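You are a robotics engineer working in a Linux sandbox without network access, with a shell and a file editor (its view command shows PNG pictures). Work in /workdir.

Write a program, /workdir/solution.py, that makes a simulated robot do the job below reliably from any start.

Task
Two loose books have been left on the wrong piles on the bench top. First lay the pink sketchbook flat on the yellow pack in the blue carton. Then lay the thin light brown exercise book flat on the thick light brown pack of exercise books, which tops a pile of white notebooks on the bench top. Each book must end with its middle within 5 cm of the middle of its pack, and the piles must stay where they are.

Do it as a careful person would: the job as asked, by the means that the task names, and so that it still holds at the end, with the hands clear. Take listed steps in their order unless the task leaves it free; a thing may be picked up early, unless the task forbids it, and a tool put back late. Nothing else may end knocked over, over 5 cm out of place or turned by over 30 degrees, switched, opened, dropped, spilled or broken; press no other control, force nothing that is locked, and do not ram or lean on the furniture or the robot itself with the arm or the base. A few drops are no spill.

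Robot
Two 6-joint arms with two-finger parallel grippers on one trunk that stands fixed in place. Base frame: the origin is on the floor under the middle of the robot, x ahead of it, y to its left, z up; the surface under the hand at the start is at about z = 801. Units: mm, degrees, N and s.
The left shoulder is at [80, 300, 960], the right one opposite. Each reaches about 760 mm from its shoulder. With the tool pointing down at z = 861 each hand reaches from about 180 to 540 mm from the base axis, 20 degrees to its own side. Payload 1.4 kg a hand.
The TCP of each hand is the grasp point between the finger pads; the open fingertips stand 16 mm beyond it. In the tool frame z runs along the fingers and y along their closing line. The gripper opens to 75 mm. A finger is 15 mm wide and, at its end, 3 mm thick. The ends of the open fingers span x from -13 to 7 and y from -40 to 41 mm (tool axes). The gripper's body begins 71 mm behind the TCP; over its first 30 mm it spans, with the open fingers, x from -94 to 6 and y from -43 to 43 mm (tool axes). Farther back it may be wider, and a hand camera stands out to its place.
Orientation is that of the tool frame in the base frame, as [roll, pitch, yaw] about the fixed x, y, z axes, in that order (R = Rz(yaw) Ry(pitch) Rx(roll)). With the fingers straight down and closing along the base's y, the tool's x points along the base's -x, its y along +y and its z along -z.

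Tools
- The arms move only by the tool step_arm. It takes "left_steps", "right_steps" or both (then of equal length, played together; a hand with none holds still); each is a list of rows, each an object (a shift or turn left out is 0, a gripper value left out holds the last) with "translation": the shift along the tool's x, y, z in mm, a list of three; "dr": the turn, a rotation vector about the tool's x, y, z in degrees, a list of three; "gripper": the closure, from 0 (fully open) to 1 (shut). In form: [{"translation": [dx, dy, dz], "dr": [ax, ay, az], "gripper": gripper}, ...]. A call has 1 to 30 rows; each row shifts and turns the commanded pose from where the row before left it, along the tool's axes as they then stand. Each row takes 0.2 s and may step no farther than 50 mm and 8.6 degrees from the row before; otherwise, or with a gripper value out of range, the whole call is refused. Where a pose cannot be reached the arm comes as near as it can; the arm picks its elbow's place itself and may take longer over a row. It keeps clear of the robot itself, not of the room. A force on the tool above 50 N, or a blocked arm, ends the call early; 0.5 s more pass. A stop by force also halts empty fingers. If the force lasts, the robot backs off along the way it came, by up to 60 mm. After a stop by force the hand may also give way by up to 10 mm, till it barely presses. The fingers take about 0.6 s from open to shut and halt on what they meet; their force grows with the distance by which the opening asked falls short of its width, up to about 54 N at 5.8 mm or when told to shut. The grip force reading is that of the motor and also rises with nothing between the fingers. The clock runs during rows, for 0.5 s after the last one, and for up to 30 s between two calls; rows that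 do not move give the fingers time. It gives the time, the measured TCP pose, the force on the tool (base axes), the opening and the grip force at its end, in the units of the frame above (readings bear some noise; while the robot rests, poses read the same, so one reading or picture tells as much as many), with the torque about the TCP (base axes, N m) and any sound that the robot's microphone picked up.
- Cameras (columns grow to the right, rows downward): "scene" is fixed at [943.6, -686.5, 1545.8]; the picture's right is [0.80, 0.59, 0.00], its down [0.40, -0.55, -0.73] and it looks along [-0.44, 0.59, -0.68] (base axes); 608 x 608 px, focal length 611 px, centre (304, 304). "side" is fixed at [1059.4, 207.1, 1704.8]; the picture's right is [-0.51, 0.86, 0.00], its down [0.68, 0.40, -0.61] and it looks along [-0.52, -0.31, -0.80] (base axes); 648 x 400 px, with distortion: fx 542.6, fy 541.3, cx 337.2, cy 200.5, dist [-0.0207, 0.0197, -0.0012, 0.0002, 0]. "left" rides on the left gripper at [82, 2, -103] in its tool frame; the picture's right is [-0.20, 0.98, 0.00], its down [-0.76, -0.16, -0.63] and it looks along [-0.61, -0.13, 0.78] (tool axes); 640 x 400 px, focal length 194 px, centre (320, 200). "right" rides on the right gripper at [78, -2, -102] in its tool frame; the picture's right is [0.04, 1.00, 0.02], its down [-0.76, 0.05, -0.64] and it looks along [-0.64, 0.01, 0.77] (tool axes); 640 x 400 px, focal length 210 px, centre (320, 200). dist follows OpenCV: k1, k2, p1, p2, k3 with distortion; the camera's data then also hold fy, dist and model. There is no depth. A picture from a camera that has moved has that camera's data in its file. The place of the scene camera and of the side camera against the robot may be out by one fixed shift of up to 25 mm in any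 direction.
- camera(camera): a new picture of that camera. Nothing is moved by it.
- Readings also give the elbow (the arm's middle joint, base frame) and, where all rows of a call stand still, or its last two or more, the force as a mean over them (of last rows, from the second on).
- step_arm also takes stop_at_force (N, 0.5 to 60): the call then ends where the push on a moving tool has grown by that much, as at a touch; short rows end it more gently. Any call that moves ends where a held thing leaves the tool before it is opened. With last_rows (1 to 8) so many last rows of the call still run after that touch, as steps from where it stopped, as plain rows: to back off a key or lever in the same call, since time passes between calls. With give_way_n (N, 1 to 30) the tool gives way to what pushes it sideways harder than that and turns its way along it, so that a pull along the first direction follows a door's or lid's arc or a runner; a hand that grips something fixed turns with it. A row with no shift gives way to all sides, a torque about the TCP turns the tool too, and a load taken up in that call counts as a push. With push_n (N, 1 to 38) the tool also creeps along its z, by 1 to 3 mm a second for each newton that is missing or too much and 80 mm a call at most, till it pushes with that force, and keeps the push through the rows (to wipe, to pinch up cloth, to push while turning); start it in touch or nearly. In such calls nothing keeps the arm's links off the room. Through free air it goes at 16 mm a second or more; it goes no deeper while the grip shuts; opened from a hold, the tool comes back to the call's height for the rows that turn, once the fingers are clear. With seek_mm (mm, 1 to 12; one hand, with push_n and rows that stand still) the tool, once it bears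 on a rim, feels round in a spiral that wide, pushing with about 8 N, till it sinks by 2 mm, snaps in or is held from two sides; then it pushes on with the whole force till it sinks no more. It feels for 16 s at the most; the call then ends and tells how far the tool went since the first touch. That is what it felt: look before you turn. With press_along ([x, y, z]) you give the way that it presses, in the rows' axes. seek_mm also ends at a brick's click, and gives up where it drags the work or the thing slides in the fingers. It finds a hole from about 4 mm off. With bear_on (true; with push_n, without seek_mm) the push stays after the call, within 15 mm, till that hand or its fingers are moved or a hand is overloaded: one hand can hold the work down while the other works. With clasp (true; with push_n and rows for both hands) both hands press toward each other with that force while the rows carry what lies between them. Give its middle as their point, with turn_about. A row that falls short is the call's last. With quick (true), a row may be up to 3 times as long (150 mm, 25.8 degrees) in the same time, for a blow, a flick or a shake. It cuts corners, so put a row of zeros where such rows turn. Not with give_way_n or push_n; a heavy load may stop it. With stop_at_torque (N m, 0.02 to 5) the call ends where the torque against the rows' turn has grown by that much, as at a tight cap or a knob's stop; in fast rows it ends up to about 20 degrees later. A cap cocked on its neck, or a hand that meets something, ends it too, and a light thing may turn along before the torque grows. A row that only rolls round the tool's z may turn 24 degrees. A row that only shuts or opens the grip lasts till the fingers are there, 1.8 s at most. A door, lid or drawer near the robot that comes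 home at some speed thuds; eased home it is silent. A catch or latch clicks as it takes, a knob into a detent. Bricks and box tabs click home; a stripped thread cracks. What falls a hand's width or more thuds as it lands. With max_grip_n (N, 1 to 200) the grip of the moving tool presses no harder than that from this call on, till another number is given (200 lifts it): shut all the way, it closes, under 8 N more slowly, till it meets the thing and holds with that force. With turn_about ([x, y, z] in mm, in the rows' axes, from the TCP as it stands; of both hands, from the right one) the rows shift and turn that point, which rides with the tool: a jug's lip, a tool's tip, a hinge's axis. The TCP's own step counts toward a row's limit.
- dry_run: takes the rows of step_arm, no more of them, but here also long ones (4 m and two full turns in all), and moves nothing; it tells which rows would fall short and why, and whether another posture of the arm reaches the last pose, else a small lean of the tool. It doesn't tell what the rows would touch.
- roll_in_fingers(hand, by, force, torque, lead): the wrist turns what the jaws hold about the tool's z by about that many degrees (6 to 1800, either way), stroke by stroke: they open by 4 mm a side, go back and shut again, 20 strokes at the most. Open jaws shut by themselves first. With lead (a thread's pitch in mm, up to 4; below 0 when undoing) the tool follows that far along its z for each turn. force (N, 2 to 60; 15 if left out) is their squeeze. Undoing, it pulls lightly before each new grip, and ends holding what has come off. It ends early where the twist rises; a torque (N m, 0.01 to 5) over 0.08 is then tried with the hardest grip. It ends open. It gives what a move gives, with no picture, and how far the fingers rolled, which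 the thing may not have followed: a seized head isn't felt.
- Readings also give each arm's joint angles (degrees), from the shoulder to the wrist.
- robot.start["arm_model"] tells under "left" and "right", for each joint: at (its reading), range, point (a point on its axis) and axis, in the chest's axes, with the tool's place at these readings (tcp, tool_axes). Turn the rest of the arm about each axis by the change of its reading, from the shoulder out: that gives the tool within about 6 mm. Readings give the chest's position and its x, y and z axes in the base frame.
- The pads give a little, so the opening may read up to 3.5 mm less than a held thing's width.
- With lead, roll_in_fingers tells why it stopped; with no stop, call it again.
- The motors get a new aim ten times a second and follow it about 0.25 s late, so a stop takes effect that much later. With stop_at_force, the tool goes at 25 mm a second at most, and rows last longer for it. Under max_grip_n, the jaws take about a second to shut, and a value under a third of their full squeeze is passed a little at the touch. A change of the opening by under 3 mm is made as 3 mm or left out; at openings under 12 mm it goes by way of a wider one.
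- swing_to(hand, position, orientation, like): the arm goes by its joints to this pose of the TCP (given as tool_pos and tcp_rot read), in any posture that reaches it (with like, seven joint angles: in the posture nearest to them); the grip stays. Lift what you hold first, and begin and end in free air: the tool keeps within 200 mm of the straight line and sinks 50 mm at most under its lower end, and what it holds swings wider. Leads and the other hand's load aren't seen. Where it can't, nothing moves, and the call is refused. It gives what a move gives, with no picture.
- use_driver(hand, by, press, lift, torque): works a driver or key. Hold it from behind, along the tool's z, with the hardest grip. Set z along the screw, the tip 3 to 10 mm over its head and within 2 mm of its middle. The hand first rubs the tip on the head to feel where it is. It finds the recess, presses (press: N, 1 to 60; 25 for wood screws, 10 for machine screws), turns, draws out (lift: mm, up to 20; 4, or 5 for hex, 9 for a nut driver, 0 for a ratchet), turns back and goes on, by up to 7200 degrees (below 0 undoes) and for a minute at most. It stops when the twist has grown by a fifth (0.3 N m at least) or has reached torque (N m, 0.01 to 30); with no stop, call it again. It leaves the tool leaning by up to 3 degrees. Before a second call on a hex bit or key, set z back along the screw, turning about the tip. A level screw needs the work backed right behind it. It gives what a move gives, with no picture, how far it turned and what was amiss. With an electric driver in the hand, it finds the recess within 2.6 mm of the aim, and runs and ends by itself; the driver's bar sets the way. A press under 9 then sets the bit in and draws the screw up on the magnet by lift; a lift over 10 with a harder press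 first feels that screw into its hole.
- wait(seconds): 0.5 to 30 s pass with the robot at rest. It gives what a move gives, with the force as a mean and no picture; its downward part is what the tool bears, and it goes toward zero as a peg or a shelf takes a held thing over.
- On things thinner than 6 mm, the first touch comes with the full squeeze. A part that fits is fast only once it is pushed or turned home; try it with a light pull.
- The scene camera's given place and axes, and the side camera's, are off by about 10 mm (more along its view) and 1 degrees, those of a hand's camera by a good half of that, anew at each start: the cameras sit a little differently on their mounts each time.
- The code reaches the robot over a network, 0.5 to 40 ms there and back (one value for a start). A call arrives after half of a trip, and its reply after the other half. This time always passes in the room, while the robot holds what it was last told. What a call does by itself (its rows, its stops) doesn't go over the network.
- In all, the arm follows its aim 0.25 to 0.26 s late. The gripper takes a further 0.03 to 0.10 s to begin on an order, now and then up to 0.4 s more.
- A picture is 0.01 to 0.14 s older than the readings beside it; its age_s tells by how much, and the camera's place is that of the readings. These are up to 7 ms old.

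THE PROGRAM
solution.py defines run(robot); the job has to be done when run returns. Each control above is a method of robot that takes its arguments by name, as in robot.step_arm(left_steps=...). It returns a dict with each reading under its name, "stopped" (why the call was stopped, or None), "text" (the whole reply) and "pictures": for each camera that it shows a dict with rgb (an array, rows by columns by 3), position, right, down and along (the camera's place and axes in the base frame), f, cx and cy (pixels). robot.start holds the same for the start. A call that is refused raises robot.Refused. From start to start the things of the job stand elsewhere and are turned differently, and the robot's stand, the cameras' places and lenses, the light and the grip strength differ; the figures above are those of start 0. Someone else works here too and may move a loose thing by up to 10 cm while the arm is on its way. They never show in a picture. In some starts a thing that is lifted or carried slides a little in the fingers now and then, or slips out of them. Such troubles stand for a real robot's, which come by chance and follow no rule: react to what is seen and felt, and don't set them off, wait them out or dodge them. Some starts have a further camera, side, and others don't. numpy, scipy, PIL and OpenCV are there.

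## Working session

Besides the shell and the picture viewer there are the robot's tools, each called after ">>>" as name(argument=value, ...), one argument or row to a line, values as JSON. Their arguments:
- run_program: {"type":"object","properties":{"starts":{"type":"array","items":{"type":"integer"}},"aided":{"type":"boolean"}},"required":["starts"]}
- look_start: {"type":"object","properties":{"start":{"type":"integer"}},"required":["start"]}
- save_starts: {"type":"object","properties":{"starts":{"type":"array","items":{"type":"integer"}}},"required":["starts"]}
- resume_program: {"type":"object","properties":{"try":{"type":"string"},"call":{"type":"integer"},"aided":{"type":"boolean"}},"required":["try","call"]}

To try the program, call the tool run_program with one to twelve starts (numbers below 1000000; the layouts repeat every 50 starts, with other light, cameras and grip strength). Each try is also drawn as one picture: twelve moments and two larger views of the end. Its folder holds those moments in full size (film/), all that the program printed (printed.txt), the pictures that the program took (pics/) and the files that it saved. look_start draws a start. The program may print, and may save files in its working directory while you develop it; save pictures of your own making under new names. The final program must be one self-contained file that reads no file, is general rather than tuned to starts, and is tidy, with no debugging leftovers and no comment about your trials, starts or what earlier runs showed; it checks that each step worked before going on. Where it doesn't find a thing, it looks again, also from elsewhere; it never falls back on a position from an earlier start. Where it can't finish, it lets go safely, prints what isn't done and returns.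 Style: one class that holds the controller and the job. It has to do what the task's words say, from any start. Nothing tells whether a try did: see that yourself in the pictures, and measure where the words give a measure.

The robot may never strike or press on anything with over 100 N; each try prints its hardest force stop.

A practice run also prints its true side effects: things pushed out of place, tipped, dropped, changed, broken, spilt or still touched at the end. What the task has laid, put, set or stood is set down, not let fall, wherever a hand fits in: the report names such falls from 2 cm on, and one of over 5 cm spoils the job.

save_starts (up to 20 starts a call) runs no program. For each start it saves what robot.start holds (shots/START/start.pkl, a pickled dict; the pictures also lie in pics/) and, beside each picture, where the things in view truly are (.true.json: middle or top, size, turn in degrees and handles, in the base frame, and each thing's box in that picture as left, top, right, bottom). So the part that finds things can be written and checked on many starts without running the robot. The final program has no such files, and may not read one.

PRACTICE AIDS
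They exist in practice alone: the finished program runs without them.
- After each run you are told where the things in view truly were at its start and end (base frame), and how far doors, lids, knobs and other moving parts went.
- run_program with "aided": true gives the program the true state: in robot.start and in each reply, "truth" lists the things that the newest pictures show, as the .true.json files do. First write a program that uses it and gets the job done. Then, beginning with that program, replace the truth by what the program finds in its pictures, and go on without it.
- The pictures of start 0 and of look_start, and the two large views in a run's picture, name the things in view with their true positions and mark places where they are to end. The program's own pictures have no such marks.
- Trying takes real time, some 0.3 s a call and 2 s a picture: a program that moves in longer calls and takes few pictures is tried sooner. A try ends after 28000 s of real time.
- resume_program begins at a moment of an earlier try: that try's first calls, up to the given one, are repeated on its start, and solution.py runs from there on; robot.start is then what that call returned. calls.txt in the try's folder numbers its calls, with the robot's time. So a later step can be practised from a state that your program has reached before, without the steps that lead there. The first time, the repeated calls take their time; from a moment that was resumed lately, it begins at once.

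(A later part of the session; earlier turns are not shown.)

```bash
cd /workdir/dev && cat p2_see.py
```

```text
class BookJob:
    """The controller and the job."""

    def __init__(self, robot):
        self.robot = robot
        self.readings = robot.start
        self.fixed_cameras = [name for name in ("scene", "side") if name in robot.start["pictures"]]
        self.estimate = np.zeros(sum(len(slots) for slots in SLOTS.values()))
        self.covariance = np.eye(len(self.estimate))
        for camera in self.fixed_cameras:
            self.assume(camera, np.zeros(6), FIXED_CAMERA_DOUBT)
        self.aligned = set()
        self.seen = {}
        self.held = None
        self.grey = {}
        self.arms = {hand: SimpleNamespace(mount=np.zeros(3), error=(np.zeros(3), np.eye(3)), gap=FULL_GAP, out=False)
                     for hand in HANDS}
        for hand in HANDS:
            self.restart_from_readings(hand)

    # ---- the estimate ----

    def assume(self, name, values, doubt):
        """Set the leading values of a thing or camera and forget what was known of them."""
        slots = SLOTS[name][:len(values)]
        self.estimate[slots] = values
        self.covariance[slots, :] = 0
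        self.covariance[:, slots] = 0
        self.covariance[slots, slots] = np.square(doubt)

    def box(self, name, estimate=None):
        values = (self.estimate if estimate is None else estimate)[SLOTS[name]]
        return SimpleNamespace(top=values[:3], yaw=values[3], size=values[6:], thickness=THINGS[name].size[2],
                               axes=spin((*values[4:6], 0)) @ turn("z", values[3]))

    def pack_under(self, book):
        box = self.box(book)
        for name in PACKS:
            pack = self.box(name)
            if (name in self.seen and book != self.held and beyond_rim(pack, box.top) < 0
                    and abs(box.top[2] - box.thickness - pack.top[2]) < 14):
                return name
        return None

    # ---- seeing ----

    def read_pose(self, hand):
        return (np.array(self.readings[hand + "_tool_pos"]),
                Rotation.from_euler("xyz", self.readings[hand + "_tcp_rot"], degrees=True).as_matrix())

    def view(self, camera, picture=None):
        """A picture, new unless given, with its camera's place and a mask for each colour."""
        picture = picture or self.robot.camera(camera=camera)["pictures"][camera]
        rgb, focal = picture["rgb"], np.array([picture["f"], picture.get("fy", picture["f"])])
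        if "dist" in picture:
            lens = np.array([[focal[0], 0, picture["cx"]], [0, focal[1], picture["cy"]], [0, 0, 1]])
            rgb = cv2.undistort(rgb, lens, np.asarray(picture["dist"], float))
        rgb = rgb.astype(np.float32)
        smooth = cv2.GaussianBlur(rgb, (0, 0), 1.0)
        light = smooth.mean(axis=2)
        chroma = np.log(smooth[..., ::2] + 4) - np.log(smooth[..., 1:2] + 4)
        if camera not in self.grey:
            plain = (light > 0.8 * np.median(light)) & (np.abs(chroma).max(axis=2) < 0.3)
            self.grey[camera] = np.median(chroma[plain], axis=0)
        chroma -= self.grey[camera]
        hue, saturation = np.degrees(np.arctan2(chroma[..., 1], chroma[..., 0])), length(chroma)
        lit = light > 0.35 * np.percentile(light, 95)
        masks = {colour: lit & (hue > low) & (hue < high) & (saturation > pale) & (saturation < deep)
                 for colour, (low, high, pale, deep) in COLOURS.items()}
        axes = np.array([picture["right"], picture["down"], picture["along"]], float).T
        pivot = position = np.array(picture["position"], float)
        if camera in HANDS:
            pivot, position = self.read_pose(camera)[0], position + axes @ self.arms[camera].mount
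        return SimpleNamespace(camera=camera, rgb=cv2.GaussianBlur(rgb, (0, 0), 0.7), light=light, masks=masks,
                               faces={}, position=position, pivot=pivot, axes=axes, focal=focal,
                               centre=np.array([picture["cx"], picture["cy"]]))

    def calibrate_mount(self, hand, views):
        """Find where the hand's camera truly sits from the outline of the open fingers; the last view is current."""
        last, (position, axes) = views[-1], self.read_pose(hand)
        points, normals = [], []
        for side in (1, -1):
            outline = (position + (OPEN_FINGER_OUTLINE * (1, side, 1)) @ axes.T - last.position) @ last.axes
            pixels = to_pixels(last, outline)
            for k, (dx, dy) in enumerate(np.diff(pixels, axis=0)):
                for share in np.linspace(0.1, 0.9, 6):
                    points.append(outline[k] + share * (outline[k + 1] - outline[k]))
                    normals.append(side * np.array([dy, -dx]) / math.hypot(dx, dy))
        best = np.zeros(3)
        for step, reach in ((1.5, 2.5), (0.3, 1.5)):
            steps = np.arange(-9, 10) * step
            shifts = best + grid(steps, steps, 1.8 * steps)
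            pixels, across = to_pixels(last, np.array(points) - shifts[:, None]), reach * np.array(normals)
            contrast = sum(np.tanh(2 * np.log((sample(view.light, pixels + across) + 8)
                                              / (sample(view.light, pixels - across) + 8))) for view in views)
            best = shifts[contrast.mean(axis=1).argmax()]
        self.arms[hand].mount = best
        last.position = last.position + last.axes @ best

    def in_camera(self, view, points, estimate=None):
        error = (self.estimate if estimate is None else estimate)[SLOTS[view.camera]]
        return ((points - view.pivot - error[:3]) @ spin(error[3:]) + view.pivot - view.position) @ view.axes

    def project(self, view, points, estimate=None):
        return to_pixels(view, self.in_camera(view, points, estimate))

    def face_mask(self, view, name):
        """Pixels with the thing's colour and the brightness of its top, which leaves out its darker sides."""
        if name not in view.faces:
            mask = view.masks[THINGS[name].colour]
            region = mask
            if name in self.seen:
                box = self.box(name)
                spots = grid(np.linspace(-0.5, 0.5, 25), np.linspace(-0.5, 0.5, 25)) * box.size
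                pixels = self.project(view, on_face(box, spots))
                columns, rows = pixels[in_picture(view, pixels)].astype(int).T
                hits = mask[rows, columns]
                if hits.sum() > 25:
                    region = rows[hits], columns[hits]
            floor = 0.74 * np.percentile(view.light[region], 70) if mask.any() else 0
            view.faces[name] = (mask & (view.light > floor)).astype(np.float32)
        return view.faces[name]

    def align(self, view):
        """Turn a camera roughly so that the known things fall on their colours."""
        spots, normals = rim_points(10)
        rims = []
        for name in self.seen:
            box = self.box(name)
            rings = [self.in_camera(view, on_face(box, spots * box.size + offset * normals)) for offset in (-10, 10)]
            rims.append((cv2.blur(self.face_mask(view, name), (5, 5)), rings))
        best, widest = np.zeros(3), 10.0 if view.camera in HANDS else 4.5
        for reach in (widest, widest / 5):
            steps = np.linspace(-reach, reach, 15)
            spins = best + grid(steps, steps, 0.7 * steps[1::3])
            matrices = Rotation.from_rotvec(spins, degrees=True).as_matrix()
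            score = -2 * (length(spins) / widest) ** 2
            for mask, rings in rims:
                inner, outer = (to_pixels(view, ring @ matrices) for ring in rings)
                score += ((sample(mask, inner) - sample(mask, outer)) * in_picture(view, outer)).sum(axis=1)
            best = spins[score.argmax()]
        slots = SLOTS[view.camera]
        before = spin(self.estimate[slots[3:]])
        after = before @ spin(view.axes @ best)
        self.estimate[slots[:3]] += (before - after) @ (view.position - view.pivot)
        self.estimate[slots[3:]] = spin_between(np.eye(3), after)
        self.aligned.add(view.camera)
        view.faces.clear()

    def behind(self, view, points, names):
        """Which of the points lie in line with one of these things, as the camera sees them."""
        error = self.estimate[SLOTS[view.camera]]
        eye = view.pivot + error[:3] + spin(error[3:]) @ (view.position - view.pivot)
        hidden = np.zeros(points.shape[:-1], bool)
        for box in map(self.box, names):
            source, rays = (eye - box.top) @ box.axes, (points - eye) @ box.axes
            for depth in (0, box.thickness):
                hits = source[:2] - rays[..., :2] * (source[2] + depth) / rays[..., 2:]
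                hidden |= (np.abs(hits) < box.size / 2 + 5).all(axis=-1)
        return hidden

    def search(self, name, views, origin, normal=UP, reach=700.0):
        """The place in a plane where the thing's outline fits its colour best, and the fit (0 to 1) there and at
        the place known so far."""
        cell, thing = 4.0, THINGS[name]
        low, high = np.clip([origin[:2] - reach, origin[:2] + reach], *BENCH_AREA)
        flat = np.dstack(np.meshgrid(*(np.arange(a, b + cell, cell) + cell / 2 for a, b in zip(low, high))))

        def height(places):
            return origin[2] - (places - origin[:2]) @ normal[:2] / normal[2]

        points = np.dstack([flat, height(flat)])
        others = [other for other in self.seen if other != name]
        screens = [other for other in others if other in GOALS or THINGS[other].colour == thing.colour]
        colour, unsure = np.zeros(flat.shape[:2], np.float32), np.ones(flat.shape[:2], np.float32)
        for view in views:
            pixels = self.project(view, points)
            hidden = self.behind(view, points, screens) | ~in_picture(view, pixels)
            colour = np.maximum(colour, sample(self.face_mask(view, name), pixels) * ~hidden)
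            unsure *= np.maximum(sample(view.masks[thing.colour].astype(np.float32), pixels), hidden)
        inside = np.maximum(colour, 0.6 * unsure)
        spots, normals = rim_points(12)
        rim = spots * thing.size[:2]
        inner, outer = np.vstack([rim - 6 * normals, 0.6 * rim[::3]]), rim + 6 * normals

        def mean(image, ring, places):
            turned = np.exp(1j * np.radians(places[:, 2:])) * (ring @ (1, 1j))
            return sample(image, (np.dstack([turned.real, turned.imag]) + places[:, None, :2] - low) / cell).mean(axis=1)

        def fit(places, evidence=0.15):
            return ((mean(inside, inner, places) - 0.6 * mean(colour, outer, places))
                    * (mean(colour, inner, places) >= evidence))

        known = fit(self.estimate[None, SLOTS[name][[0, 1, 3]]], 0.0)[0]
        near = cv2.blur(inside, (31, 31)) * (cv2.blur(colour, (51, 51)) > 0.04)
        for other in others:
            if name in PACKS and other in PACKS:
                near[beyond_rim(self.box(other), points) < 60] = 0
        middles = flat[::3, ::3][near[::3, ::3] >= max(0.75 * near.max(), 0.2)][:800]
        if not len(middles):
            return None, 0.0, known
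        places = np.vstack([np.c_[middles, np.full(len(middles), yaw)] for yaw in range(0, 180, 6)])
        steps = np.arange(-6, 7, 2)
        places = (places[np.argsort(-fit(places))[:8], None] + grid(steps, steps, steps / 2)).reshape(-1, 3)
        fits = fit(places)
        best = places[fits.argmax()]
        return np.array([*best[:2], height(best[:2]), best[2]]), fits.max(), known

    def relocate(self, views, names=THINGS):
        """Find things that are not known yet, or that lie elsewhere than thought; tell whether there were any."""
        changed = False
        for name in names:
            thing, box = THINGS[name], self.box(name)
            if name in self.seen:
                place, fit, known = self.search(name, views, box.top, box.axes[:, 2], 260.0)
                if fit > max(0.55, known + 0.12):
                    self.assume(name, place, (30, 30, 8, 15))
                    changed = True
            else:
                benches = [self.box(other).top[2] - THINGS[other].height for other in self.seen] or [ROUGH_BENCH_Z]
                place, fit, _ = self.search(name, views, np.r_[BENCH_AREA.mean(axis=0), np.median(benches) + thing.height])
                if fit > 0.5:
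                    self.assume(name, (*place, 0, 0, *thing.size[:2]), (60, 60, 20, 20, 0.2, 0.2, 1.5, 1.5))
                    self.seen[name] = 0.0
                    changed = True
        for view in views:
            view.faces.clear()
        return changed

    def find_edges(self, view, name, reach):
        """Points of the thing's top edges within `reach` pixels of where they are expected."""
        box, (spots, normals) = self.box(name), rim_points(16)
        rim = spots * box.size
        pixels = self.project(view, on_face(box, rim))
        along = self.project(view, on_face(box, rim + normals[:, ::-1] * (-1, 1))) - pixels
        outward = self.project(view, on_face(box, rim + normals)) - pixels
        across = along[:, ::-1] * (-1, 1) / (length(along)[:, None] + 1e-9)
        across *= np.sign((across * outward).sum(axis=1))[:, None]
        usable = in_picture(view, pixels, 6)
        usable &= ~self.behind(view, on_face(box, rim - 5 * normals), (GOALS.keys() & self.seen) - {name})
        offsets = np.arange(-reach - 6, reach + 6.1, 0.5)
        lines = pixels[:, None] + offsets[:, None] * across[:, None]
        face = sample(self.face_mask(view, name), lines)
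        slope = length(np.gradient(sample(view.rgb, lines), axis=1))
        before, after = np.roll(slope, 1, axis=1), np.roll(slope, -1, axis=1)
        step = np.mean([np.roll(face, k, axis=1) - np.roll(face, -k, axis=1) for k in range(3, 9)], axis=0)
        peaks = (slope >= before) & (slope > after) & (slope > 1.5) & (step > 0.55) & (np.abs(offsets) <= reach)
        merit = np.where(peaks & in_picture(view, lines), 2 + step - 0.3 * np.abs(offsets) / reach, 0)
        rows = np.flatnonzero(usable & merit.any(axis=1))
        at = rows, merit[rows].argmax(axis=1)
        found = offsets[at[1]] + 0.25 * (before[at] - after[at]) / (before[at] + after[at] - 2 * slope[at])
        return SimpleNamespace(view=view, name=name, rows=rows, spots=spots[rows], across=across[rows],
                               pixels=pixels[rows] + found[:, None] * across[rows])

    def edge_misses(self, edges, estimate):
        box = self.box(edges.name, estimate)
        expected = self.project(edges.view, on_face(box, edges.spots * box.size), estimate)
        return ((edges.pixels - expected) * edges.across).sum(axis=1)

    def refine(self, views, prior):
        """Fit things and cameras to the edges in the views, and return the covariance that results."""
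        stiffness = np.linalg.inv(self.covariance)
        nudges = 0.01 * np.eye(len(prior))
        for reach in (14, 10, 7, 5, 4, 3):
            matrix, vector = stiffness.copy(), stiffness @ (prior - self.estimate)
            agreeing = {name: set() for name in self.seen}
            for view, name in itertools.product(views, agreeing):
                edges = self.find_edges(view, name, reach)
                if len(edges.rows) < 4:
                    continue
                slots = np.r_[SLOTS[name], SLOTS[view.camera]]
                misses = self.edge_misses(edges, self.estimate)
                slopes = np.array([misses - self.edge_misses(edges, self.estimate + nudges[k]) for k in slots]) / 0.01
                weighted = slopes * 0.5 / (1 + (misses / (0.4 * reach)) ** 2) ** 2
                matrix[np.ix_(slots, slots)] += weighted @ slopes.T
                vector[slots] += weighted @ misses
                agreeing[name].update(edges.rows[np.abs(misses) < 1.5])
            for book in GOALS:
                pack = book in agreeing and self.pack_under(book)
                if pack:
                    link = (nudges[SLOTS[book][2]] - nudges[SLOTS[pack][2]]) / 0.01
                    matrix += np.outer(link, link)
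                    vector += link * (THINGS[book].size[2] - link @ self.estimate)
            self.estimate += np.linalg.solve(matrix, vector)
        self.seen.update({name: len(rows) / 64 for name, rows in agreeing.items()})
        return np.linalg.inv(matrix)

    def update(self, views):
        """Bring the estimate up to date with these views. `seen` then tells the share of each outline they show."""
        for name in self.seen:
            slots = SLOTS[name][[0, 1, 3]]
            self.covariance[slots, slots] += np.square((8, 8, 4) if name in GOALS else (2, 2, 1))
        for view in views:
            if view.camera in HANDS:
                self.assume(view.camera, np.zeros(6), HAND_DOUBT)
                self.aligned.discard(view.camera)
        cameras = np.concatenate([SLOTS[view.camera] for view in views])
        camera_prior = self.estimate[cameras]
        trusted = [view for view in views if view.camera in self.aligned]
        if trusted:
            self.relocate(trusted, GOALS)
        for view in views:
            if len(self.seen) < 2:
                self.relocate([view])
        for view in views:
            if view.camera not in self.aligned:
                self.align(view)
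        for final in (False, False, True):
            prior = self.estimate.copy()
            prior[cameras] = camera_prior
            covariance = self.refine(views, prior)
            if final or not self.relocate(views):
                break
        self.covariance = covariance

    def look(self, hand):
        """Look with the hand's camera and the fixed ones, and learn where the hand truly is."""
        self.update([self.view(camera) for camera in (*self.fixed_cameras, hand)])
        error, axes = self.estimate[SLOTS[hand]], self.read_pose(hand)[1]
        self.arms[hand].error = error[:3] @ axes, axes.T @ spin(error[3:]) @ axes
```

```bash
cd /workdir/dev && cat p3_move.py p4_plan.py
```

```text
    # ---- moving ----

    def restart_from_readings(self, hand):
        arm = self.arms[hand]
        arm.aim = self.read_pose(hand)
        arm.joints = arm_joints(hand, arm.aim)
        arm.lead, arm.force = np.zeros(6), np.zeros(3)

    def drive(self, hand, path, gap=None, force=None):
        """Follow a path of joint angles while the gap and the force at the fingertips go over to new values.

        The motors aim beyond the path by what friction and the force take from the soft joints."""
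        arm, rows = self.arms[hand], []
        gaps = np.linspace(arm.gap, arm.gap if gap is None else gap, len(path) + 1)[1:]
        forces = np.linspace(arm.force, arm.force if force is None else force, len(path) + 1)[1:]
        for joints, opening, push in zip(path, gaps, forces):
            arm.lead = np.clip(arm.lead + 3 * (joints - arm.joints), np.minimum(arm.lead, -JOINT_FRICTION),
                               np.maximum(arm.lead, JOINT_FRICTION))
            arm.joints, arm.gap, arm.force = joints, opening, push
            motors = np.clip(joints + arm.lead + joint_give(hand, joints, push), JOINT_LOW, JOINT_HIGH)
            for aim in straight_path(arm.aim, arm_pose(hand, motors), 48, 8.4):
                rows.append({"translation": ((aim[0] - arm.aim[0]) @ arm.aim[1]).tolist(),
                             "dr": spin_between(arm.aim[1], aim[1]).tolist(), "gripper": float(1 - opening / FULL_GAP)})
                arm.aim = aim
        for first in range(0, len(rows), 30):
            self.readings = self.robot.step_arm(**{hand + "_steps": rows[first:first + 30]})
            if self.readings["stopped"] or "out of reach" in self.readings["text"]:
                self.restart_from_readings(hand)
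                raise RuntimeError(f"the {hand} arm fell short: {self.readings['stopped'] or 'out of reach'}")

    def as_read(self, hand, pose):
        """What the tool's pose reads when it truly is `pose`."""
        shift, rotation = self.arms[hand].error
        axes = pose[1] @ rotation.T
        return pose[0] - axes @ shift, axes

    def true_pose(self, hand):
        (position, axes), (shift, rotation) = self.read_pose(hand), self.arms[hand].error
        return position + axes @ shift, axes @ rotation

    def move(self, hand, pose, step=20.0, gap=None, force=None):
        poses = straight_path(arm_pose(hand, self.arms[hand].joints), self.as_read(hand, pose), step, step / 4)
        self.drive(hand, [arm_joints(hand, each) for each in poses], gap, force)

    def grip(self, hand, gap):
        """Set the gap, give the fingers time and return the gap that they reach."""
        self.arms[hand].gap = gap
        self.drive(hand, [self.arms[hand].joints] * 3)
        return self.readings[hand + "_finger_gap"]

    def settle(self, hand, within=3.0):
        """Push the motors' aim on until the joints have got where they should be."""
        arm = self.arms[hand]
        for _ in range(5):
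            pose = self.read_pose(hand)
            if length(pose[0] - arm_pose(hand, arm.joints)[0]) < within:
                break
            arm.lead = np.clip(arm.lead + arm.joints - arm_joints(hand, pose), -JOINT_FRICTION - 1, JOINT_FRICTION + 1)
            self.drive(hand, [arm.joints] * 2)

    def swing(self, hand, *postures, gap=None):
        """Go through these joint angles, in free air."""
        path = [self.arms[hand].joints]
        for joints in postures:
            count = len(straight_path(arm_pose(hand, path[-1]), arm_pose(hand, joints), 36, 7))
            path.extend(np.linspace(path[-1], joints, count + 1)[1:])
        self.drive(hand, path[1:], gap, np.zeros(3))

    def reach_out(self, hand, pose, gap):
        """Bring the tucked hand down to a pose near the piles."""
        joints = arm_joints(hand, pose)
        self.arms[hand].out = True
        self.swing(hand, (joints[0], *TUCKED), raised(hand, joints), joints, gap=gap)

    def withdraw(self, hand):
        """Take the hand up and back from the piles."""
        joints = self.arms[hand].joints
        self.swing(hand, raised(hand, joints), (joints[0], *TUCKED), gap=FULL_GAP)
        self.arms[hand].out = False

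    # ---- planning ----

    def clearance(self, poses, gap, ignore=None):
        """Least distance of the hand from the things, and from the wider piles and the carton under the packs."""
        points = np.vstack([hand_points(pose, gap) for pose in poses])
        least = np.inf
        for name in set(self.seen) - {ignore}:
            box = self.box(name)
            aside, above = beyond_rim(box, points), points[:, 2] - box.top[2]
            least = min(least, np.maximum(aside, above).min())
            if name in PACKS:
                least = min(least, np.maximum(aside - 42, above + 40).min())
        return least

    def can_pinch(self, book, hand, poses):
        return (joint_margin(hand, poses.inside, poses.back, poses.shut, poses.look) > 5
                and self.clearance([poses.back, poses.front, poses.inside], PINCH_GAP, book) > 2)

    def grasps(self, book):
        """Ways to pinch the book, the best first, each with the slide that must come before it."""
        box, pack, goal = self.box(book), self.box(self.pack_under(book)), self.box(GOALS[book])
        entries, normals = rim_points(22)
        found = []
        for heading, roll, pitch in itertools.product(range(-70, 71, 10), (90, -90), (10, 17, 24, 31)):
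            angle = heading - box.yaw
            ahead, aside = turn("z", angle)[:2, :2].T
            spots = entries * box.size + BITE * ahead
            insets = (box.size / 2 - np.abs(spots)).min(axis=1)
            usable = (normals @ ahead < -0.5) & (insets > 10)
            spots, insets = spots[usable], insets[usable]
            tips = on_face(box, spots)
            low = tips[:, None] + points_below_book(heading, pitch, roll)
            pressed, tight = (length(ways_out(pack, low, clear)).min(axis=1) for clear in (2.5, 10))
            offsets = length(ways_out(goal, low + goal.top - box.top, 10)).min(axis=1)
            costs = (0.12 * np.abs(spots @ aside) + 0.05 * length(spots) + 1.2 * np.maximum(18 - insets, 0) + 0.7 * pitch
                     + 0.6 * np.maximum(offsets - 18, 0))
            for k, slides in enumerate(ways_out(pack, low, 15)):
                options = [(np.zeros(3), 1.5 * tight[k])] if not pressed[k] else [
                    (slide, 35 + 0.5 * length(slide)) for slide in slides[beyond_rim(pack, box.top + slides) < -25]]
                for hand, (slide, extra) in itertools.product(HANDS, options):
                    bend = abs(heading - bearing(tips[k] - arm_base(hand)))
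                    if bend < 60:
                        cost = costs[k] + extra + 0.15 * bend + 2 * (roll * HANDS[hand] < 0)
                        found.append(SimpleNamespace(cost=cost, hand=hand, spot=spots[k], angle=angle, roll=roll,
                                                     pitch=pitch, droop=-DROOP * spots[k], floor=pack.top[2], slide=slide))
        return sorted(found, key=lambda grasp: grasp.cost)

    def plan_lay(self, book, grasp, start, pack):
        """The poses that carry the pinched book from `start` and set it down on the pack, or None.

        The lower finger has to come down beside the pack, or it would drag the book along as it leaves."""
        hand, box, goal = grasp.hand, self.box(book), self.box(pack)
        direct, present = bearing(goal.top - arm_base(hand)), bearing(start[1][:, 2])
        ways = []
        for pitch, heading in itertools.product((6, 12, 19, 26), present + np.arange(-90, 91, 10)):
            axes = turn("z", heading - grasp.angle)
            offsets = ways_out(goal, goal.top + axes[:, :2] @ grasp.spot + points_below_book(heading, pitch, grasp.roll), 10)
            for offset in offsets[beyond_rim(goal, goal.top + offsets) < -28]:
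                cost = (0.6 * pitch + 0.1 * abs(heading - present) + 0.05 * abs(heading - direct) + 0.3 * length(offset)
                        + 1.5 * max(length(offset) - 24, 0))
                ways.append((cost, pitch, SimpleNamespace(top=goal.top + offset + UP * box.thickness, axes=axes,
                                                          yaw=heading - grasp.angle, size=box.size, thickness=box.thickness)))
        for _, pitch, place in sorted(ways, key=lambda way: way[0]):
            plan = pinch_poses(grasp, place, pitch)
            if not self.can_pinch(book, hand, plan):
                continue
            plan.over = shifted(plan.shut, CARRY_HEIGHT * UP - 20 * level(plan.shut[1][:, 2]))
            height = fingertip(plan.over)[2] + max(grasp.floor - goal.top[2], 0)
            plan.lift = tip_pose(level(fingertip(start)) + height * UP, tool_axes(present, pitch, grasp.roll))
            path = [plan.lift, *straight_path(plan.lift, plan.over, 40, 15)]
            if joint_margin(hand, *path) > 5 and self.clearance(path, box.thickness, book) > 6:
                return plan
        return None

    def plan_stroke(self, book, slide, spot=(0.0, 0.0)):
        """Where shut fingers can press on the book to drag its `spot` by `slide`, or by part of it; else None.

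        A pack may stand out over the front of its pile, so the load on it has to stay near its middle or behind."""
        box, pack = self.box(book), self.box(self.pack_under(book))
        direction = slide / length(slide)
        starts = on_face(box, grid(np.linspace(-0.5, 0.5, 13), np.linspace(-0.5, 0.5, 15)) * (box.size - 32))
        off_line = np.abs(np.cross(direction, starts - on_face(box, 0.6 * np.asarray(spot)))[:, 2])
        options = []
        for share, hand in itertools.product((1.0, 0.6), HANDS):
            stroke = share * slide + 6 * direction
            ends = starts + stroke
            load = (SLIDE_PRESS * (np.minimum(starts, ends) - pack.top) + SLIDE_DRAG * (pack.thickness + box.thickness)
                    * direction + BOOK_WEIGHT * (box.top + np.minimum(stroke, 0) - pack.top))[:, 0]
            load /= SLIDE_PRESS + BOOK_WEIGHT + PACK_WEIGHT
            safe = ((beyond_rim(pack, np.array([starts, ends])) < -6) & (length([starts, ends] - arm_base(hand)) < 680)
                    & (load > -14) & (off_line < 50)).all(axis=0)
            costs = 0.3 * off_line + 1.5 * np.abs(load - 3) + 50 * (1 - share)
            options += [(costs[k], hand, starts[k], stroke) for k in np.flatnonzero(safe)]
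        for _, hand, start, stroke in sorted(options, key=lambda option: option[0]):
            for roll in (90 * HANDS[hand], -90 * HANDS[hand]):
                down = tip_pose(start + UP, tool_axes(bearing(start + stroke / 2 - arm_base(hand)), SLIDE_PITCH, roll))
                look = shifted(down, 60 * UP - 90 * level(down[1][:, 2]))
                above = [shifted(down, 12 * UP), shifted(down, 12 * UP + stroke), look]
                if joint_margin(hand, *above) > 10 and self.clearance(above, 0) > 9:
                    return SimpleNamespace(hand=hand, look=look, down=down, shift=stroke)
        return None

    def plan_grasp(self, book):
        """The best grasp from which the book can be laid on its pack, with the stroke it needs first; else None."""
        box, dead_ends = self.box(book), set()
        for grasp in self.grasps(book):
            stroke_kind = (*np.round(grasp.slide / 12), *np.round(grasp.spot / 40))
            lay_kind = (grasp.hand, grasp.roll, round(grasp.angle / 20), *np.round(grasp.spot / 30))
            if dead_ends & {stroke_kind, lay_kind}:
                continue
            poses = pinch_poses(grasp, moved(box, grasp.slide), grasp.pitch)
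            if not self.can_pinch(book, grasp.hand, poses):
                continue
            grasp.stroke = grasp.slide.any() and self.plan_stroke(book, grasp.slide, grasp.spot)
            if grasp.stroke is None:
                dead_ends.add(stroke_kind)
                continue
            grasp.lay = self.plan_lay(book, grasp, poses.shut, GOALS[book])
            if grasp.lay:
                return grasp
            dead_ends.add(lay_kind)
        return None
```

```bash
cd /workdir/dev && cat p5_job.py harness.py build.sh show.sh t_plan.py ed.py
```

```text
    # ---- the job ----

    def survey(self, hands, swing=20.0, calibrate=False):
        """Look over the piles from high up with these hands, tuck them in, and look with the fixed cameras."""
        views = []
        for hand in hands:
            self.swing(hand, (-swing * HANDS[hand], *SURVEYING))
            views.append(self.view(hand))
            if calibrate:
                self.calibrate_mount(hand, [self.view(hand, self.robot.start["pictures"][hand]), views[-1]])
            self.swing(hand, (0.0, *TUCKED))
        self.update([self.view(camera) for camera in self.fixed_cameras] + views)

    def find(self, *names):
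        """Make sure that these things were seen at the last look, and look from elsewhere if not."""
        for swing in (40.0, 0.0, None):
            missing = [name for name in names if self.seen.get(name, 0.0) < (0.3 if name in GOALS else 0.0)
                       or name not in self.seen]
            if not missing:
                return True
            if swing is not None:
                self.survey(HANDS, swing)
        print("Can't see the " + " or the ".join(missing) + ".")
        return False

    def come_close(self, hand, book, pose, gap):
        """Bring the hand near the book and look; tell how far the book lies from where it was, or None if too far."""
        before = self.box(book)
        self.reach_out(hand, pose, gap)
        self.grip(hand, gap)
        self.look(hand)
        after = self.box(book)
        if length(after.top - before.top) > 15 or abs(after.yaw - before.yaw) > 8 or self.seen[book] < 0.3:
            return None
        return after.top - before.top

    def slide(self, book, stroke):
        """Drag the book along its pack with shut fingertips."""
        hand = stroke.hand
        offset = self.come_close(hand, book, stroke.look, 0.0)
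        if offset is None:
            return
        down, press = shifted(stroke.down, offset), -SLIDE_PRESS * UP
        self.move(hand, shifted(down, 30 * UP))
        self.move(hand, shifted(down, 12 * UP), 6)
        self.settle(hand)
        self.move(hand, down, 4)
        self.drive(hand, [self.arms[hand].joints] * 4, force=press)
        self.drive(hand, [self.arms[hand].joints] * 3, force=press + SLIDE_DRAG * stroke.shift / length(stroke.shift))
        self.move(hand, shifted(down, stroke.shift), 4)
        self.drive(hand, [self.arms[hand].joints] * 3, force=np.zeros(3))
        self.move(hand, shifted(down, stroke.shift + 30 * UP), 10)

    def holds(self, hand, book):
        return 1.5 < self.readings[hand + "_finger_gap"] < THINGS[book].size[2] + 6

    def look_at_grasp(self, book, grasp):
        """Look at the held book and the packs, and put into `grasp` how the book truly sits in the fingers."""
        pose = self.true_pose(grasp.hand)
        tip, heading, pitch = fingertip(pose), bearing(pose[1][:, 2]), slope_of(pose[1][:, 2])
        flat = turn("z", heading - grasp.angle)
        tilt = np.degrees(np.cross(UP, flat[:, :2] @ downhill(grasp, pitch)))
        top = tip - spin(tilt) @ flat @ (*grasp.spot, -THINGS[book].size[2] / 2)
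        self.assume(book, (*top, heading - grasp.angle, *tilt[:2]), (10, 10, 5, 6, 2.5, 2.5))
        self.update([self.view(camera) for camera in self.fixed_cameras])
        if self.seen[book] > 0.5:
            box = self.box(book)
            grasp.spot, grasp.angle = (tip - box.top) @ box.axes[:, :2], heading - box.yaw
            grasp.droop = grasp.droop - box.axes[2, :2] - downhill(grasp, pitch)

    def let_go(self, book, hand, poses):
        """Lower the pinched edge while the fingers open, and draw them out."""
        self.arms[hand].gap = THINGS[book].size[2] + 4
        self.move(hand, poses.inside, length(poses.shut[0] - poses.inside[0]) / 8, gap=PINCH_GAP, force=np.zeros(3))
        self.held = None
        self.assume(book, poses.place, LAID_DOUBT)
        self.settle(hand, 5)
        self.move(hand, poses.back, 8)

    def pinch(self, book, grasp):
        """Take the book by the faces of its free edge, and tell whether it is held well."""
        hand = grasp.hand
        if self.come_close(hand, book, pinch_poses(grasp, self.box(book), grasp.pitch).look, PINCH_GAP) is None:
            return False
        poses = pinch_poses(grasp, self.box(book), grasp.pitch)
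        self.move(hand, poses.back, 15)
        for pose in (poses.front, poses.inside):
            self.move(hand, pose, 8)
            self.settle(hand)
        self.move(hand, poses.shut, length(poses.shut[0] - poses.inside[0]) / 8, gap=0.0)
        self.grip(hand, 0.0)
        if self.holds(hand, book):
            self.held = book
            self.look_at_grasp(book, grasp)
            if (self.box(book).size / 2 - np.abs(grasp.spot)).min() > 4:
                return True
        self.let_go(book, hand, poses)
        return False

    def lay(self, book, grasp):
        """Carry the book over, look where it hangs over its pack, and set it down far edge first."""
        hand = grasp.hand
        plan = self.plan_lay(book, grasp, self.true_pose(hand), GOALS[book]) or grasp.lay
        self.move(hand, plan.lift, 10, force=BOOK_WEIGHT * UP)
        self.settle(hand, 6)
        for _ in range(3):
            self.move(hand, plan.over)
            if not self.holds(hand, book):
                raise RuntimeError(f"the {book} slipped out")
            self.look_at_grasp(book, grasp)
            before, plan = plan, self.plan_lay(book, grasp, plan.over, GOALS[book]) or plan
            if length(plan.over[0] - before.over[0]) < 25:
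                break
        self.move(hand, plan.shut, 6)
        self.let_go(book, hand, plan)

    def distance_from_goal(self, book):
        if self.pack_under(book) != GOALS[book]:
            return np.inf
        return length(level(self.box(book).top - self.box(GOALS[book]).top))

    def put_right(self, book):
        """Work on the book, one action and one look at a time, until it is seen to lie on its pack."""
        pack = GOALS[book]
        for _ in range(10):
            if not self.find(book, pack):
                return False
            if self.distance_from_goal(book) < WELL_CENTRED or not self.pack_under(book):
                break
            grasp, stroke = None, None
            if self.pack_under(book) == pack:
                stroke = self.plan_stroke(book, 0.8 * level(self.box(pack).top - self.box(book).top))
            if not stroke and self.distance_from_goal(book) > CENTRED:
                grasp = self.plan_grasp(book)
                stroke = grasp and grasp.stroke
            if not stroke and not grasp:
                break
            hand = (stroke or grasp).hand
            try:
                if stroke:
                    self.slide(book, stroke)
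                elif self.pinch(book, grasp):
                    self.lay(book, grasp)
            except RuntimeError as trouble:
                print(f"Starting over: {trouble}.")
                self.held = None
            self.withdraw(hand)
            self.survey([hand])
        return self.distance_from_goal(book) < CENTRED

    def run(self):
        for hand in HANDS:
            (x, y, z), axes = self.read_pose(hand)
            self.move(hand, (np.array([min(x - 10, 300), y, max(z, 1000)]), axes), 30)
        self.survey(HANDS, calibrate=True)
        books = list(GOALS)
        while books and self.put_right(books[0]):
            books.pop(0)
        for book in books:
            print(f"Not done: the {book} does not lie on the middle of the {GOALS[book]}.")


def run(robot):
    BookJob(robot).run()


def run(robot):
    import sys,pickle,traceback
    real=sys.stdout;sys.stdout=open('out.txt','w',buffering=1)
    np.set_printoptions(precision=1,suppress=True,linewidth=250)
    LOG=[];T={};BRIEF=[]
    def note(r):
        for x in r.get('truth') or []:
            n={'sketchbook':'sketchbook','exercise book':'exercise book','exercise book pack of six':'brown pack'}.get(x['name'])
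            if x['name']=='small notebook pack of five' and x['size'][2]<33: n='yellow pack' if x['centre'][1]>50 else 'blue pack'
            if n:
                new=np.r_[np.array(x['centre'])+UP*x['size'][2]/2,x['yaw'],x['tilt']]
                if n not in T or np.abs(new-T[n]).max()>=2: print('      T',n,new);T[n]=new
    class R:
        start=robot.start;Refused=robot.Refused
        def __getattr__(s,k):
            def f(**kw):
                r=getattr(robot,k)(**kw);LOG.append((k,kw,r));note(r)
                if r.get('stopped'):print('STOPPED',r['stopped']);BRIEF.append('STOP')
                for kk in r:
                    if 'sound' in kk or 'heard' in kk:print('SOUND',r[kk])
                return r
            return f
    if NOSIDE: R.start=dict(robot.start,pictures={k:v for k,v in robot.start['pictures'].items() if k!='side'})
    note(robot.start);LOG.append(('start',{},R.start))
    j=BookJob(R())
    def wrapm(name,after=None,before=None):
        f=getattr(j,name,None)
        if not f:return
        def g(*a,**k):
            if before:before(*a,**k)
            r=f(*a,**k)
            if after:after(r,*a,**k)
            return r
        setattr(j,name,g)
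    def drv(r,h,path,*a,**k):
        w=arm_pose(h,j.arms[h].joints);p=j.read_pose(h);e=j.arms[h].error
        who=[f.name+str(f.lineno) for f in traceback.extract_stack() if f.name not in('g','drv','run')][-2:]
        print(f"  #{len(LOG)-1}",*who,h[0],'tip',p[0]+p[1]@e[0]+p[1]@e[1]@FINGERTIP,'err',p[0]-w[0],'dq',arm_joints(h,p)-j.arms[h].joints,'gap',j.readings[h+'_finger_gap'])
    def upd(r,views):
        LOG.append(('state',[v.camera for v in views],dict(estimate=j.estimate.copy(),seen=dict(j.seen),held=j.held,mount={h:j.arms[h].mount for h in HANDS})))
        print('UPDATE',len(LOG)-1,[v.camera for v in views],' '.join(f"{n[:2]}{(np.r_[j.box(n).top,j.box(n).yaw] if n not in T else np.r_[j.box(n).top-T[n][:3],wrap(j.box(n).yaw-T[n][3],90)]).round().astype(int)}{j.seen[n]:.1f}" for n in j.seen),j.estimate[SLOTS[views[-1].camera]])
    def preupd(views):
        LOG.append(('pre',[v.camera for v in views],dict(estimate=j.estimate.copy(),covariance=j.covariance.copy(),seen=dict(j.seen),held=j.held,aligned=set(j.aligned),grey=dict(j.grey))))
    def pg(g,b,*a):
        print('PLAN',b,g and {k:(np.round(v,1) if k!='hand' else v) for k,v in vars(g).items() if k not in('stroke','lay','floor','droop')})
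    def act(n):
        def f(b,*a,**k):
            print('ACT',n,b,(a[0].hand,a[0].shift,a[0].down[0]) if n=='slide' else '');BRIEF.append(n+':'+str(b)[:2])
        return f
    wrapm('drive',drv);wrapm('update',upd,preupd);wrapm('plan_grasp',pg);wrapm('look_at_grasp',lambda r,b,g:print('GRASP',g.spot,round(wrap(g.angle)),np.degrees(g.droop)))
    for n in('slide','pinch','lay'):wrapm(n,None,act(n))
    try: j.run()
    except Exception: traceback.print_exc(file=sys.stdout);BRIEF.append('EXCEPTION')
    finally:
        pickle.dump(LOG,open('log.pkl','wb'));sys.stdout=real
        print(*BRIEF,[round(j.distance_from_goal(b)) if np.isfinite(j.distance_from_goal(b)) else None for b in GOALS])
#!/bin/bash
cd /workdir/dev
cat p1_head.py <(echo) p2_see.py p3_move.py p4_plan.py p5_job.py > ../solution.py
if [ "$1" != final ]; then echo "NOSIDE=${NOSIDE:-0}" >> ../solution.py; cat harness.py >> ../solution.py; fi
python3 -m py_compile ../solution.py && wc -l ../solution.py
#!/bin/bash
cat /workdir/runs/$1/out.txt | sed 's/  */ /g; s/np.float64//g; s/np.int64//g; s/ dq \[[^]]*\]//; s/array//g' | grep -v -E "survey[0-9]+ swing|withdraw|<module>|come_close|settle" | cut -c1-200
import sys,time,pickle,json
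exec(''.join(open(f).read() for f in ('p1_head.py','p2_see.py','p3_move.py','p4_plan.py')))
from geo import alltruth,mont
np.set_printoptions(precision=0,suppress=True,linewidth=220)
def named(t):
    o={}
    for x in t:
        n={'sketchbook':'sketchbook','exercise book':'exercise book','exercise book pack of six':'brown pack'}.get(x['name'])
        if x['name']=='small notebook pack of five' and x['size'][2]<33: n='yellow pack' if x['centre'][1]>50 else 'blue pack'
        if n:o[n]=np.r_[np.array(x['centre'])+UP*x['size'][2]/2,x['yaw']]
    return o
def make(i):
    s=pickle.load(open(f'/workdir/shots/{i}/start.pkl','rb'));T=named(alltruth(i))
    j=BookJob(SimpleNamespace(start=s))
    for n in T: j.estimate[SLOTS[n]]=np.r_[T[n],0,0,THINGS[n].size[:2]];j.seen[n]=1
    return j
def desc(j,book):
    t0=time.time();g=j.plan_grasp(book);t=time.time()-t0
    if not g: return f'NONE {t:.1f}s',None
    b=j.box(book);L=g.lay
    d=f"{g.hand[0]}{'+-'[g.roll*HANDS[g.hand]<0]} sp{g.spot.astype(int)} hd{wrap(b.yaw+g.angle):.0f} lev{g.spot@towards(g.angle+90)[:2]:.0f} p{g.pitch} lay{bearing(L.shut[1][:,2]):.0f}/{slope_of(L.shut[1][:,2]):.0f} o{length(level(L.place[:3]-j.box(GOALS[book]).top)):.0f}"
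    if g.stroke: d+=f" S{g.slide[:2].astype(int)}{g.stroke.hand[0]}{length(g.stroke.shift):.0f}"
    return d+f' {t:.1f}s',L
if __name__=='__main__':
  for i in (map(int,sys.argv[1:]) if sys.argv[1:] else range(40)):
    j=make(i);b=j.box('brown pack');oh=bearing(j.box('sketchbook').top-b.top)
    d,L=desc(j,'sketchbook')
    j.estimate[SLOTS['sketchbook'][:4]]=L.place[:4] if L else (*(j.box('yellow pack').top+9*UP),0)
    print(i,b.top[:2].astype(int),f'oh{oh:.0f}',d,'|',desc(j,'exercise book')[0])
def edit(f,*pairs):
    s=open(f).read()
    for a,b in zip(pairs[::2],pairs[1::2]):
        assert a in s,(f,a)
        s=s.replace(a,b)
    open(f,'w').write(s)
def between(f,a,b,new):
    s=open(f).read();i=s.index(a);k=s.index(b,i) if b else len(s)
    open(f,'w').write(s[:i]+new+s[k:])
```

```bash
cd /workdir/dev; time python3 t_plan.py
```

```text
0 [ 696 -133] oh117 r+ sp[ 51 -84] hd20 lev88 p10 lay60/6 o23 0.5s | r+ sp[  3 -69] hd0 lev-4 p10 lay10/6 o16 0.2s
1 [694 -46] oh134 l+ sp[ 57 -74] hd-10 lev14 p10 lay0/6 o22 0.2s | l+ sp[-67 -74] hd-40 lev4 p10 lay10/6 o0 0.2s
2 [645  -1] oh48 l+ sp[57 74] hd-10 lev-16 p10 lay40/6 o9 S[-17  23]r35 0.2s | l+ sp[-30 -72] hd-40 lev-14 p10 lay-30/12 o22 0.2s
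3 [657  -7] oh124 l+ sp[ 51 -77] hd10 lev64 p10 lay-30/6 o2 0.5s | r+ sp[ 12 -69] hd0 lev-15 p10 lay10/6 o16 0.2s
4 [684 106] oh-114 r+ sp[  6 -78] hd30 lev-39 p10 lay50/6 o10 0.2s | l+ sp[-52 -73] hd-40 lev-3 p10 lay-10/12 o7 0.2s
5 [657 133] oh152 l+ sp[ 57 -78] hd-10 lev-14 p10 lay50/6 o7 0.2s | l+ sp[-67 -74] hd-40 lev4 p10 lay30/6 o0 0.2s
6 [666 125] oh-12 r+ sp[-55  79] hd10 lev-3 p10 lay50/6 o60 S[-19 -45]l56 0.2s | r+ sp[ 53 -73] hd30 lev-3 p10 lay50/6 o0 0.2s
7 [677 -64] oh180 r+ sp[ 43 -79] hd20 lev2 p10 lay70/6 o0 0.2s | r+ sp[ 68 -73] hd30 lev-14 p10 lay40/6 o4 0.2s
8 [673 -78] oh103 r+ sp[ 52 -81] hd20 lev94 p24 lay80/12 o26 0.5s | r+ sp[ -3 -69] hd0 lev1 p10 lay0/6 o16 0.2s
9 [612  17] oh-34 l+ sp[-54  80] hd-10 lev1 p10 lay10/19 o20 S[-35 -35]l56 0.2s | l+ sp[-66 -75] hd-40 lev-3 p10 lay20/6 o0 0.2s
10 [642 200] oh-23 l+ sp[-54  80] hd0 lev1 p10 lay-10/6 o19 S[-29 -41]l57 0.2s | l+ sp[-67 -74] hd-40 lev6 p10 lay30/6 o0 0.2s
11 [643 -73] oh74 r+ sp[55 79] hd30 lev3 p10 lay60/6 o0 S[-29  14]r39 0.3s | r+ sp[-16 -69] hd-10 lev7 p10 lay-10/6 o17 0.2s
12 [641 -16] oh-75 r+ sp[-55 -76] hd40 lev-28 p10 lay50/6 o0 0.2s | r+ sp[ -3 -69] hd0 lev4 p10 lay0/6 o16 0.2s
13 [625 159] oh-79 r+ sp[-56 -75] hd40 lev-22 p10 lay60/6 o0 0.2s | r+ sp[  9 -69] hd10 lev-4 p10 lay10/6 o18 0.2s
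14 [652 171] oh38 l+ sp[57 78] hd0 lev14 p10 lay-10/6 o23 S[-16  30]l41 0.2s | l+ sp[-52 -73] hd-30 lev-3 p10 lay30/6 o25 0.2s
15 [ 695 -157] oh112 r+ sp[ 51 -82] hd10 lev81 p24 lay50/6 o25 0.5s | r+ sp[  3 -69] hd0 lev-2 p10 lay10/6 o16 0.2s
16 [672 -54] oh-22 r+ sp[-58  73] hd10 lev7 p10 lay10/6 o21 S[-25 -38]r52 0.2s | r+ sp[ 40 -69] hd10 lev-33 p10 lay20/6 o11 0.2s
17 [627  45] oh-66 r+ sp[-51 -88] hd20 lev-83 p10 lay20/6 o0 0.3s | r+ sp[  3 -69] hd0 lev-4 p10 lay10/6 o16 0.2s
18 [708  16] oh91 l- sp[ 52 -82] hd10 lev95 p24 lay-10/12 o0 0.4s | r+ sp[  8 -69] hd0 lev-0 p10 lay0/6 o17 0.2s
19 [701 -21] oh52 NONE 0.6s | l- sp[-59 -74] hd-40 lev-3 p10 lay-10/6 o17 0.2s
20 [689 -16] oh63 l- sp[ 62 -85] hd20 lev98 p24 lay0/12 o0 0.2s | l- sp[-50 -75] hd-40 lev-15 p10 lay-20/6 o6 0.2s
21 [614 -42] oh23 r- sp[-58  76] hd20 lev-47 p24 lay40/6 o0 S[  9 -46]l54 0.5s | l- sp[-59 -74] hd-40 lev-0 p10 lay0/6 o23 0.2s
22 [690  14] oh47 l+ sp[60 72] hd0 lev5 p10 lay10/6 o21 S[-16  22]l23 0.2s | l+ sp[-53 -73] hd-30 lev1 p10 lay20/6 o31 0.2s
23 [660  49] oh13 r+ sp[-57  78] hd30 lev-14 p10 lay50/6 o1 S[  1 -51]l57 0.2s | l- sp[-68 -73] hd-40 lev10 p10 lay0/6 o15 0.2s
24 [670 -25] oh33 l+ sp[56 79] hd-10 lev7 p10 lay10/6 o18 S[-11  29]r37 0.2s | l+ sp[-53 -72] hd-30 lev5 p10 lay20/6 o24 0.2s
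25 [661 -92] oh-8 r+ sp[-53  81] hd20 lev8 p10 lay60/6 o4 S[-15 -47]r56 0.2s | r+ sp[ 61 -73] hd30 lev-10 p10 lay40/6 o3 0.2s
26 [652 126] oh127 l+ sp[ 51 -84] hd10 lev67 p10 lay-20/6 o12 0.4s | r+ sp[ 20 -70] hd20 lev1 p10 lay20/6 o13 0.2s
27 [622 137] oh6 r+ sp[-58  74] hd40 lev9 p10 lay70/6 o0 S[ -3 -45]l51 0.2s | l+ sp[-66 -75] hd-50 lev-3 p17 lay0/6 o15 0.2s
28 [610 -59] oh-127 r+ sp[-55 -79] hd10 lev3 p10 lay60/6 o0 0.2s | l+ sp[-53 -73] hd-40 lev1 p10 lay-10/12 o16 0.2s
29 [684 -10] oh-123 r+ sp[-54 -80] hd10 lev-3 p10 lay10/6 o17 0.2s | l+ sp[-66 -75] hd-40 lev-3 p10 lay-10/12 o7 0.2s
30 [713  85] oh-175 r+ sp[ 54 -80] hd30 lev3 p10 lay70/6 o1 0.2s | r+ sp[ 60 -73] hd40 lev-4 p10 lay60/6 o0 0.2s
31 [565 -62] oh-24 r+ sp[-54  80] hd0 lev3 p10 lay0/6 o18 S[-30 -41]l57 0.2s | l- sp[-65 -75] hd-50 lev-5 p10 lay0/6 o28 0.2s
32 [ 621 -102] oh56 r+ sp[54 80] hd10 lev-1 p10 lay60/6 o2 S[-23  23]r39 0.2s | l+ sp[-52 -73] hd-40 lev-1 p10 lay-20/12 o6 0.2s
33 [547   2] oh166 r+ sp[ 54 -80] hd10 lev1 p10 lay10/6 o18 0.2s | l+ sp[-65 -76] hd-40 lev-7 p10 lay-10/12 o21 0.2s
34 [658  82] oh-136 r+ sp[ 41 -77] hd50 lev-16 p10 lay70/6 o2 0.2s | l+ sp[-59 -74] hd-40 lev-3 p10 lay20/6 o23 0.2s
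35 [665   4] oh27 l+ sp[57 78] hd-10 lev18 p10 lay0/6 o18 S[-9 34]l42 0.2s | l+ sp[-45 -72] hd-40 lev-1 p10 lay10/6 o30 0.2s
36 [782 -25] oh130 l+ sp[ 54 -79] hd0 lev43 p10 lay-40/6 o0 0.3s | r+ sp[ 17 -69] hd10 lev-10 p10 lay20/6 o15 0.2s
37 [674  76] oh57 l+ sp[57 74] hd0 lev-14 p10 lay50/6 o11 S[-20  20]l35 0.2s | l+ sp[-43 -74] hd-40 lev-16 p10 lay-20/12 o17 0.2s
38 [637  19] oh11 r+ sp[-56  79] hd30 lev-9 p10 lay60/6 o1 S[  0 -49]l56 0.3s | l+ sp[-68 -73] hd-40 lev10 p17 lay-10/6 o19 0.2s
39 [626 -70] oh134 l+ sp[ 54 -80] hd-20 lev5 p10 lay10/6 o26 0.2s | l+ sp[-66 -75] hd-50 lev-3 p10 lay0/6 o3 0.2s
real	0m18.345s
user	0m18.418s
sys	0m0.095s
```

View /workdir/start0/pics/000_scene.png

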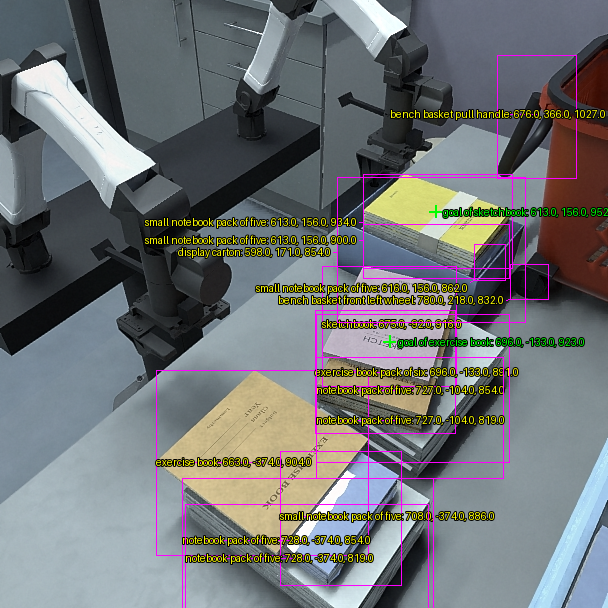

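```bash
cd /workdir/dev && ./build.sh
```

```text
1037 ../solution.py
```

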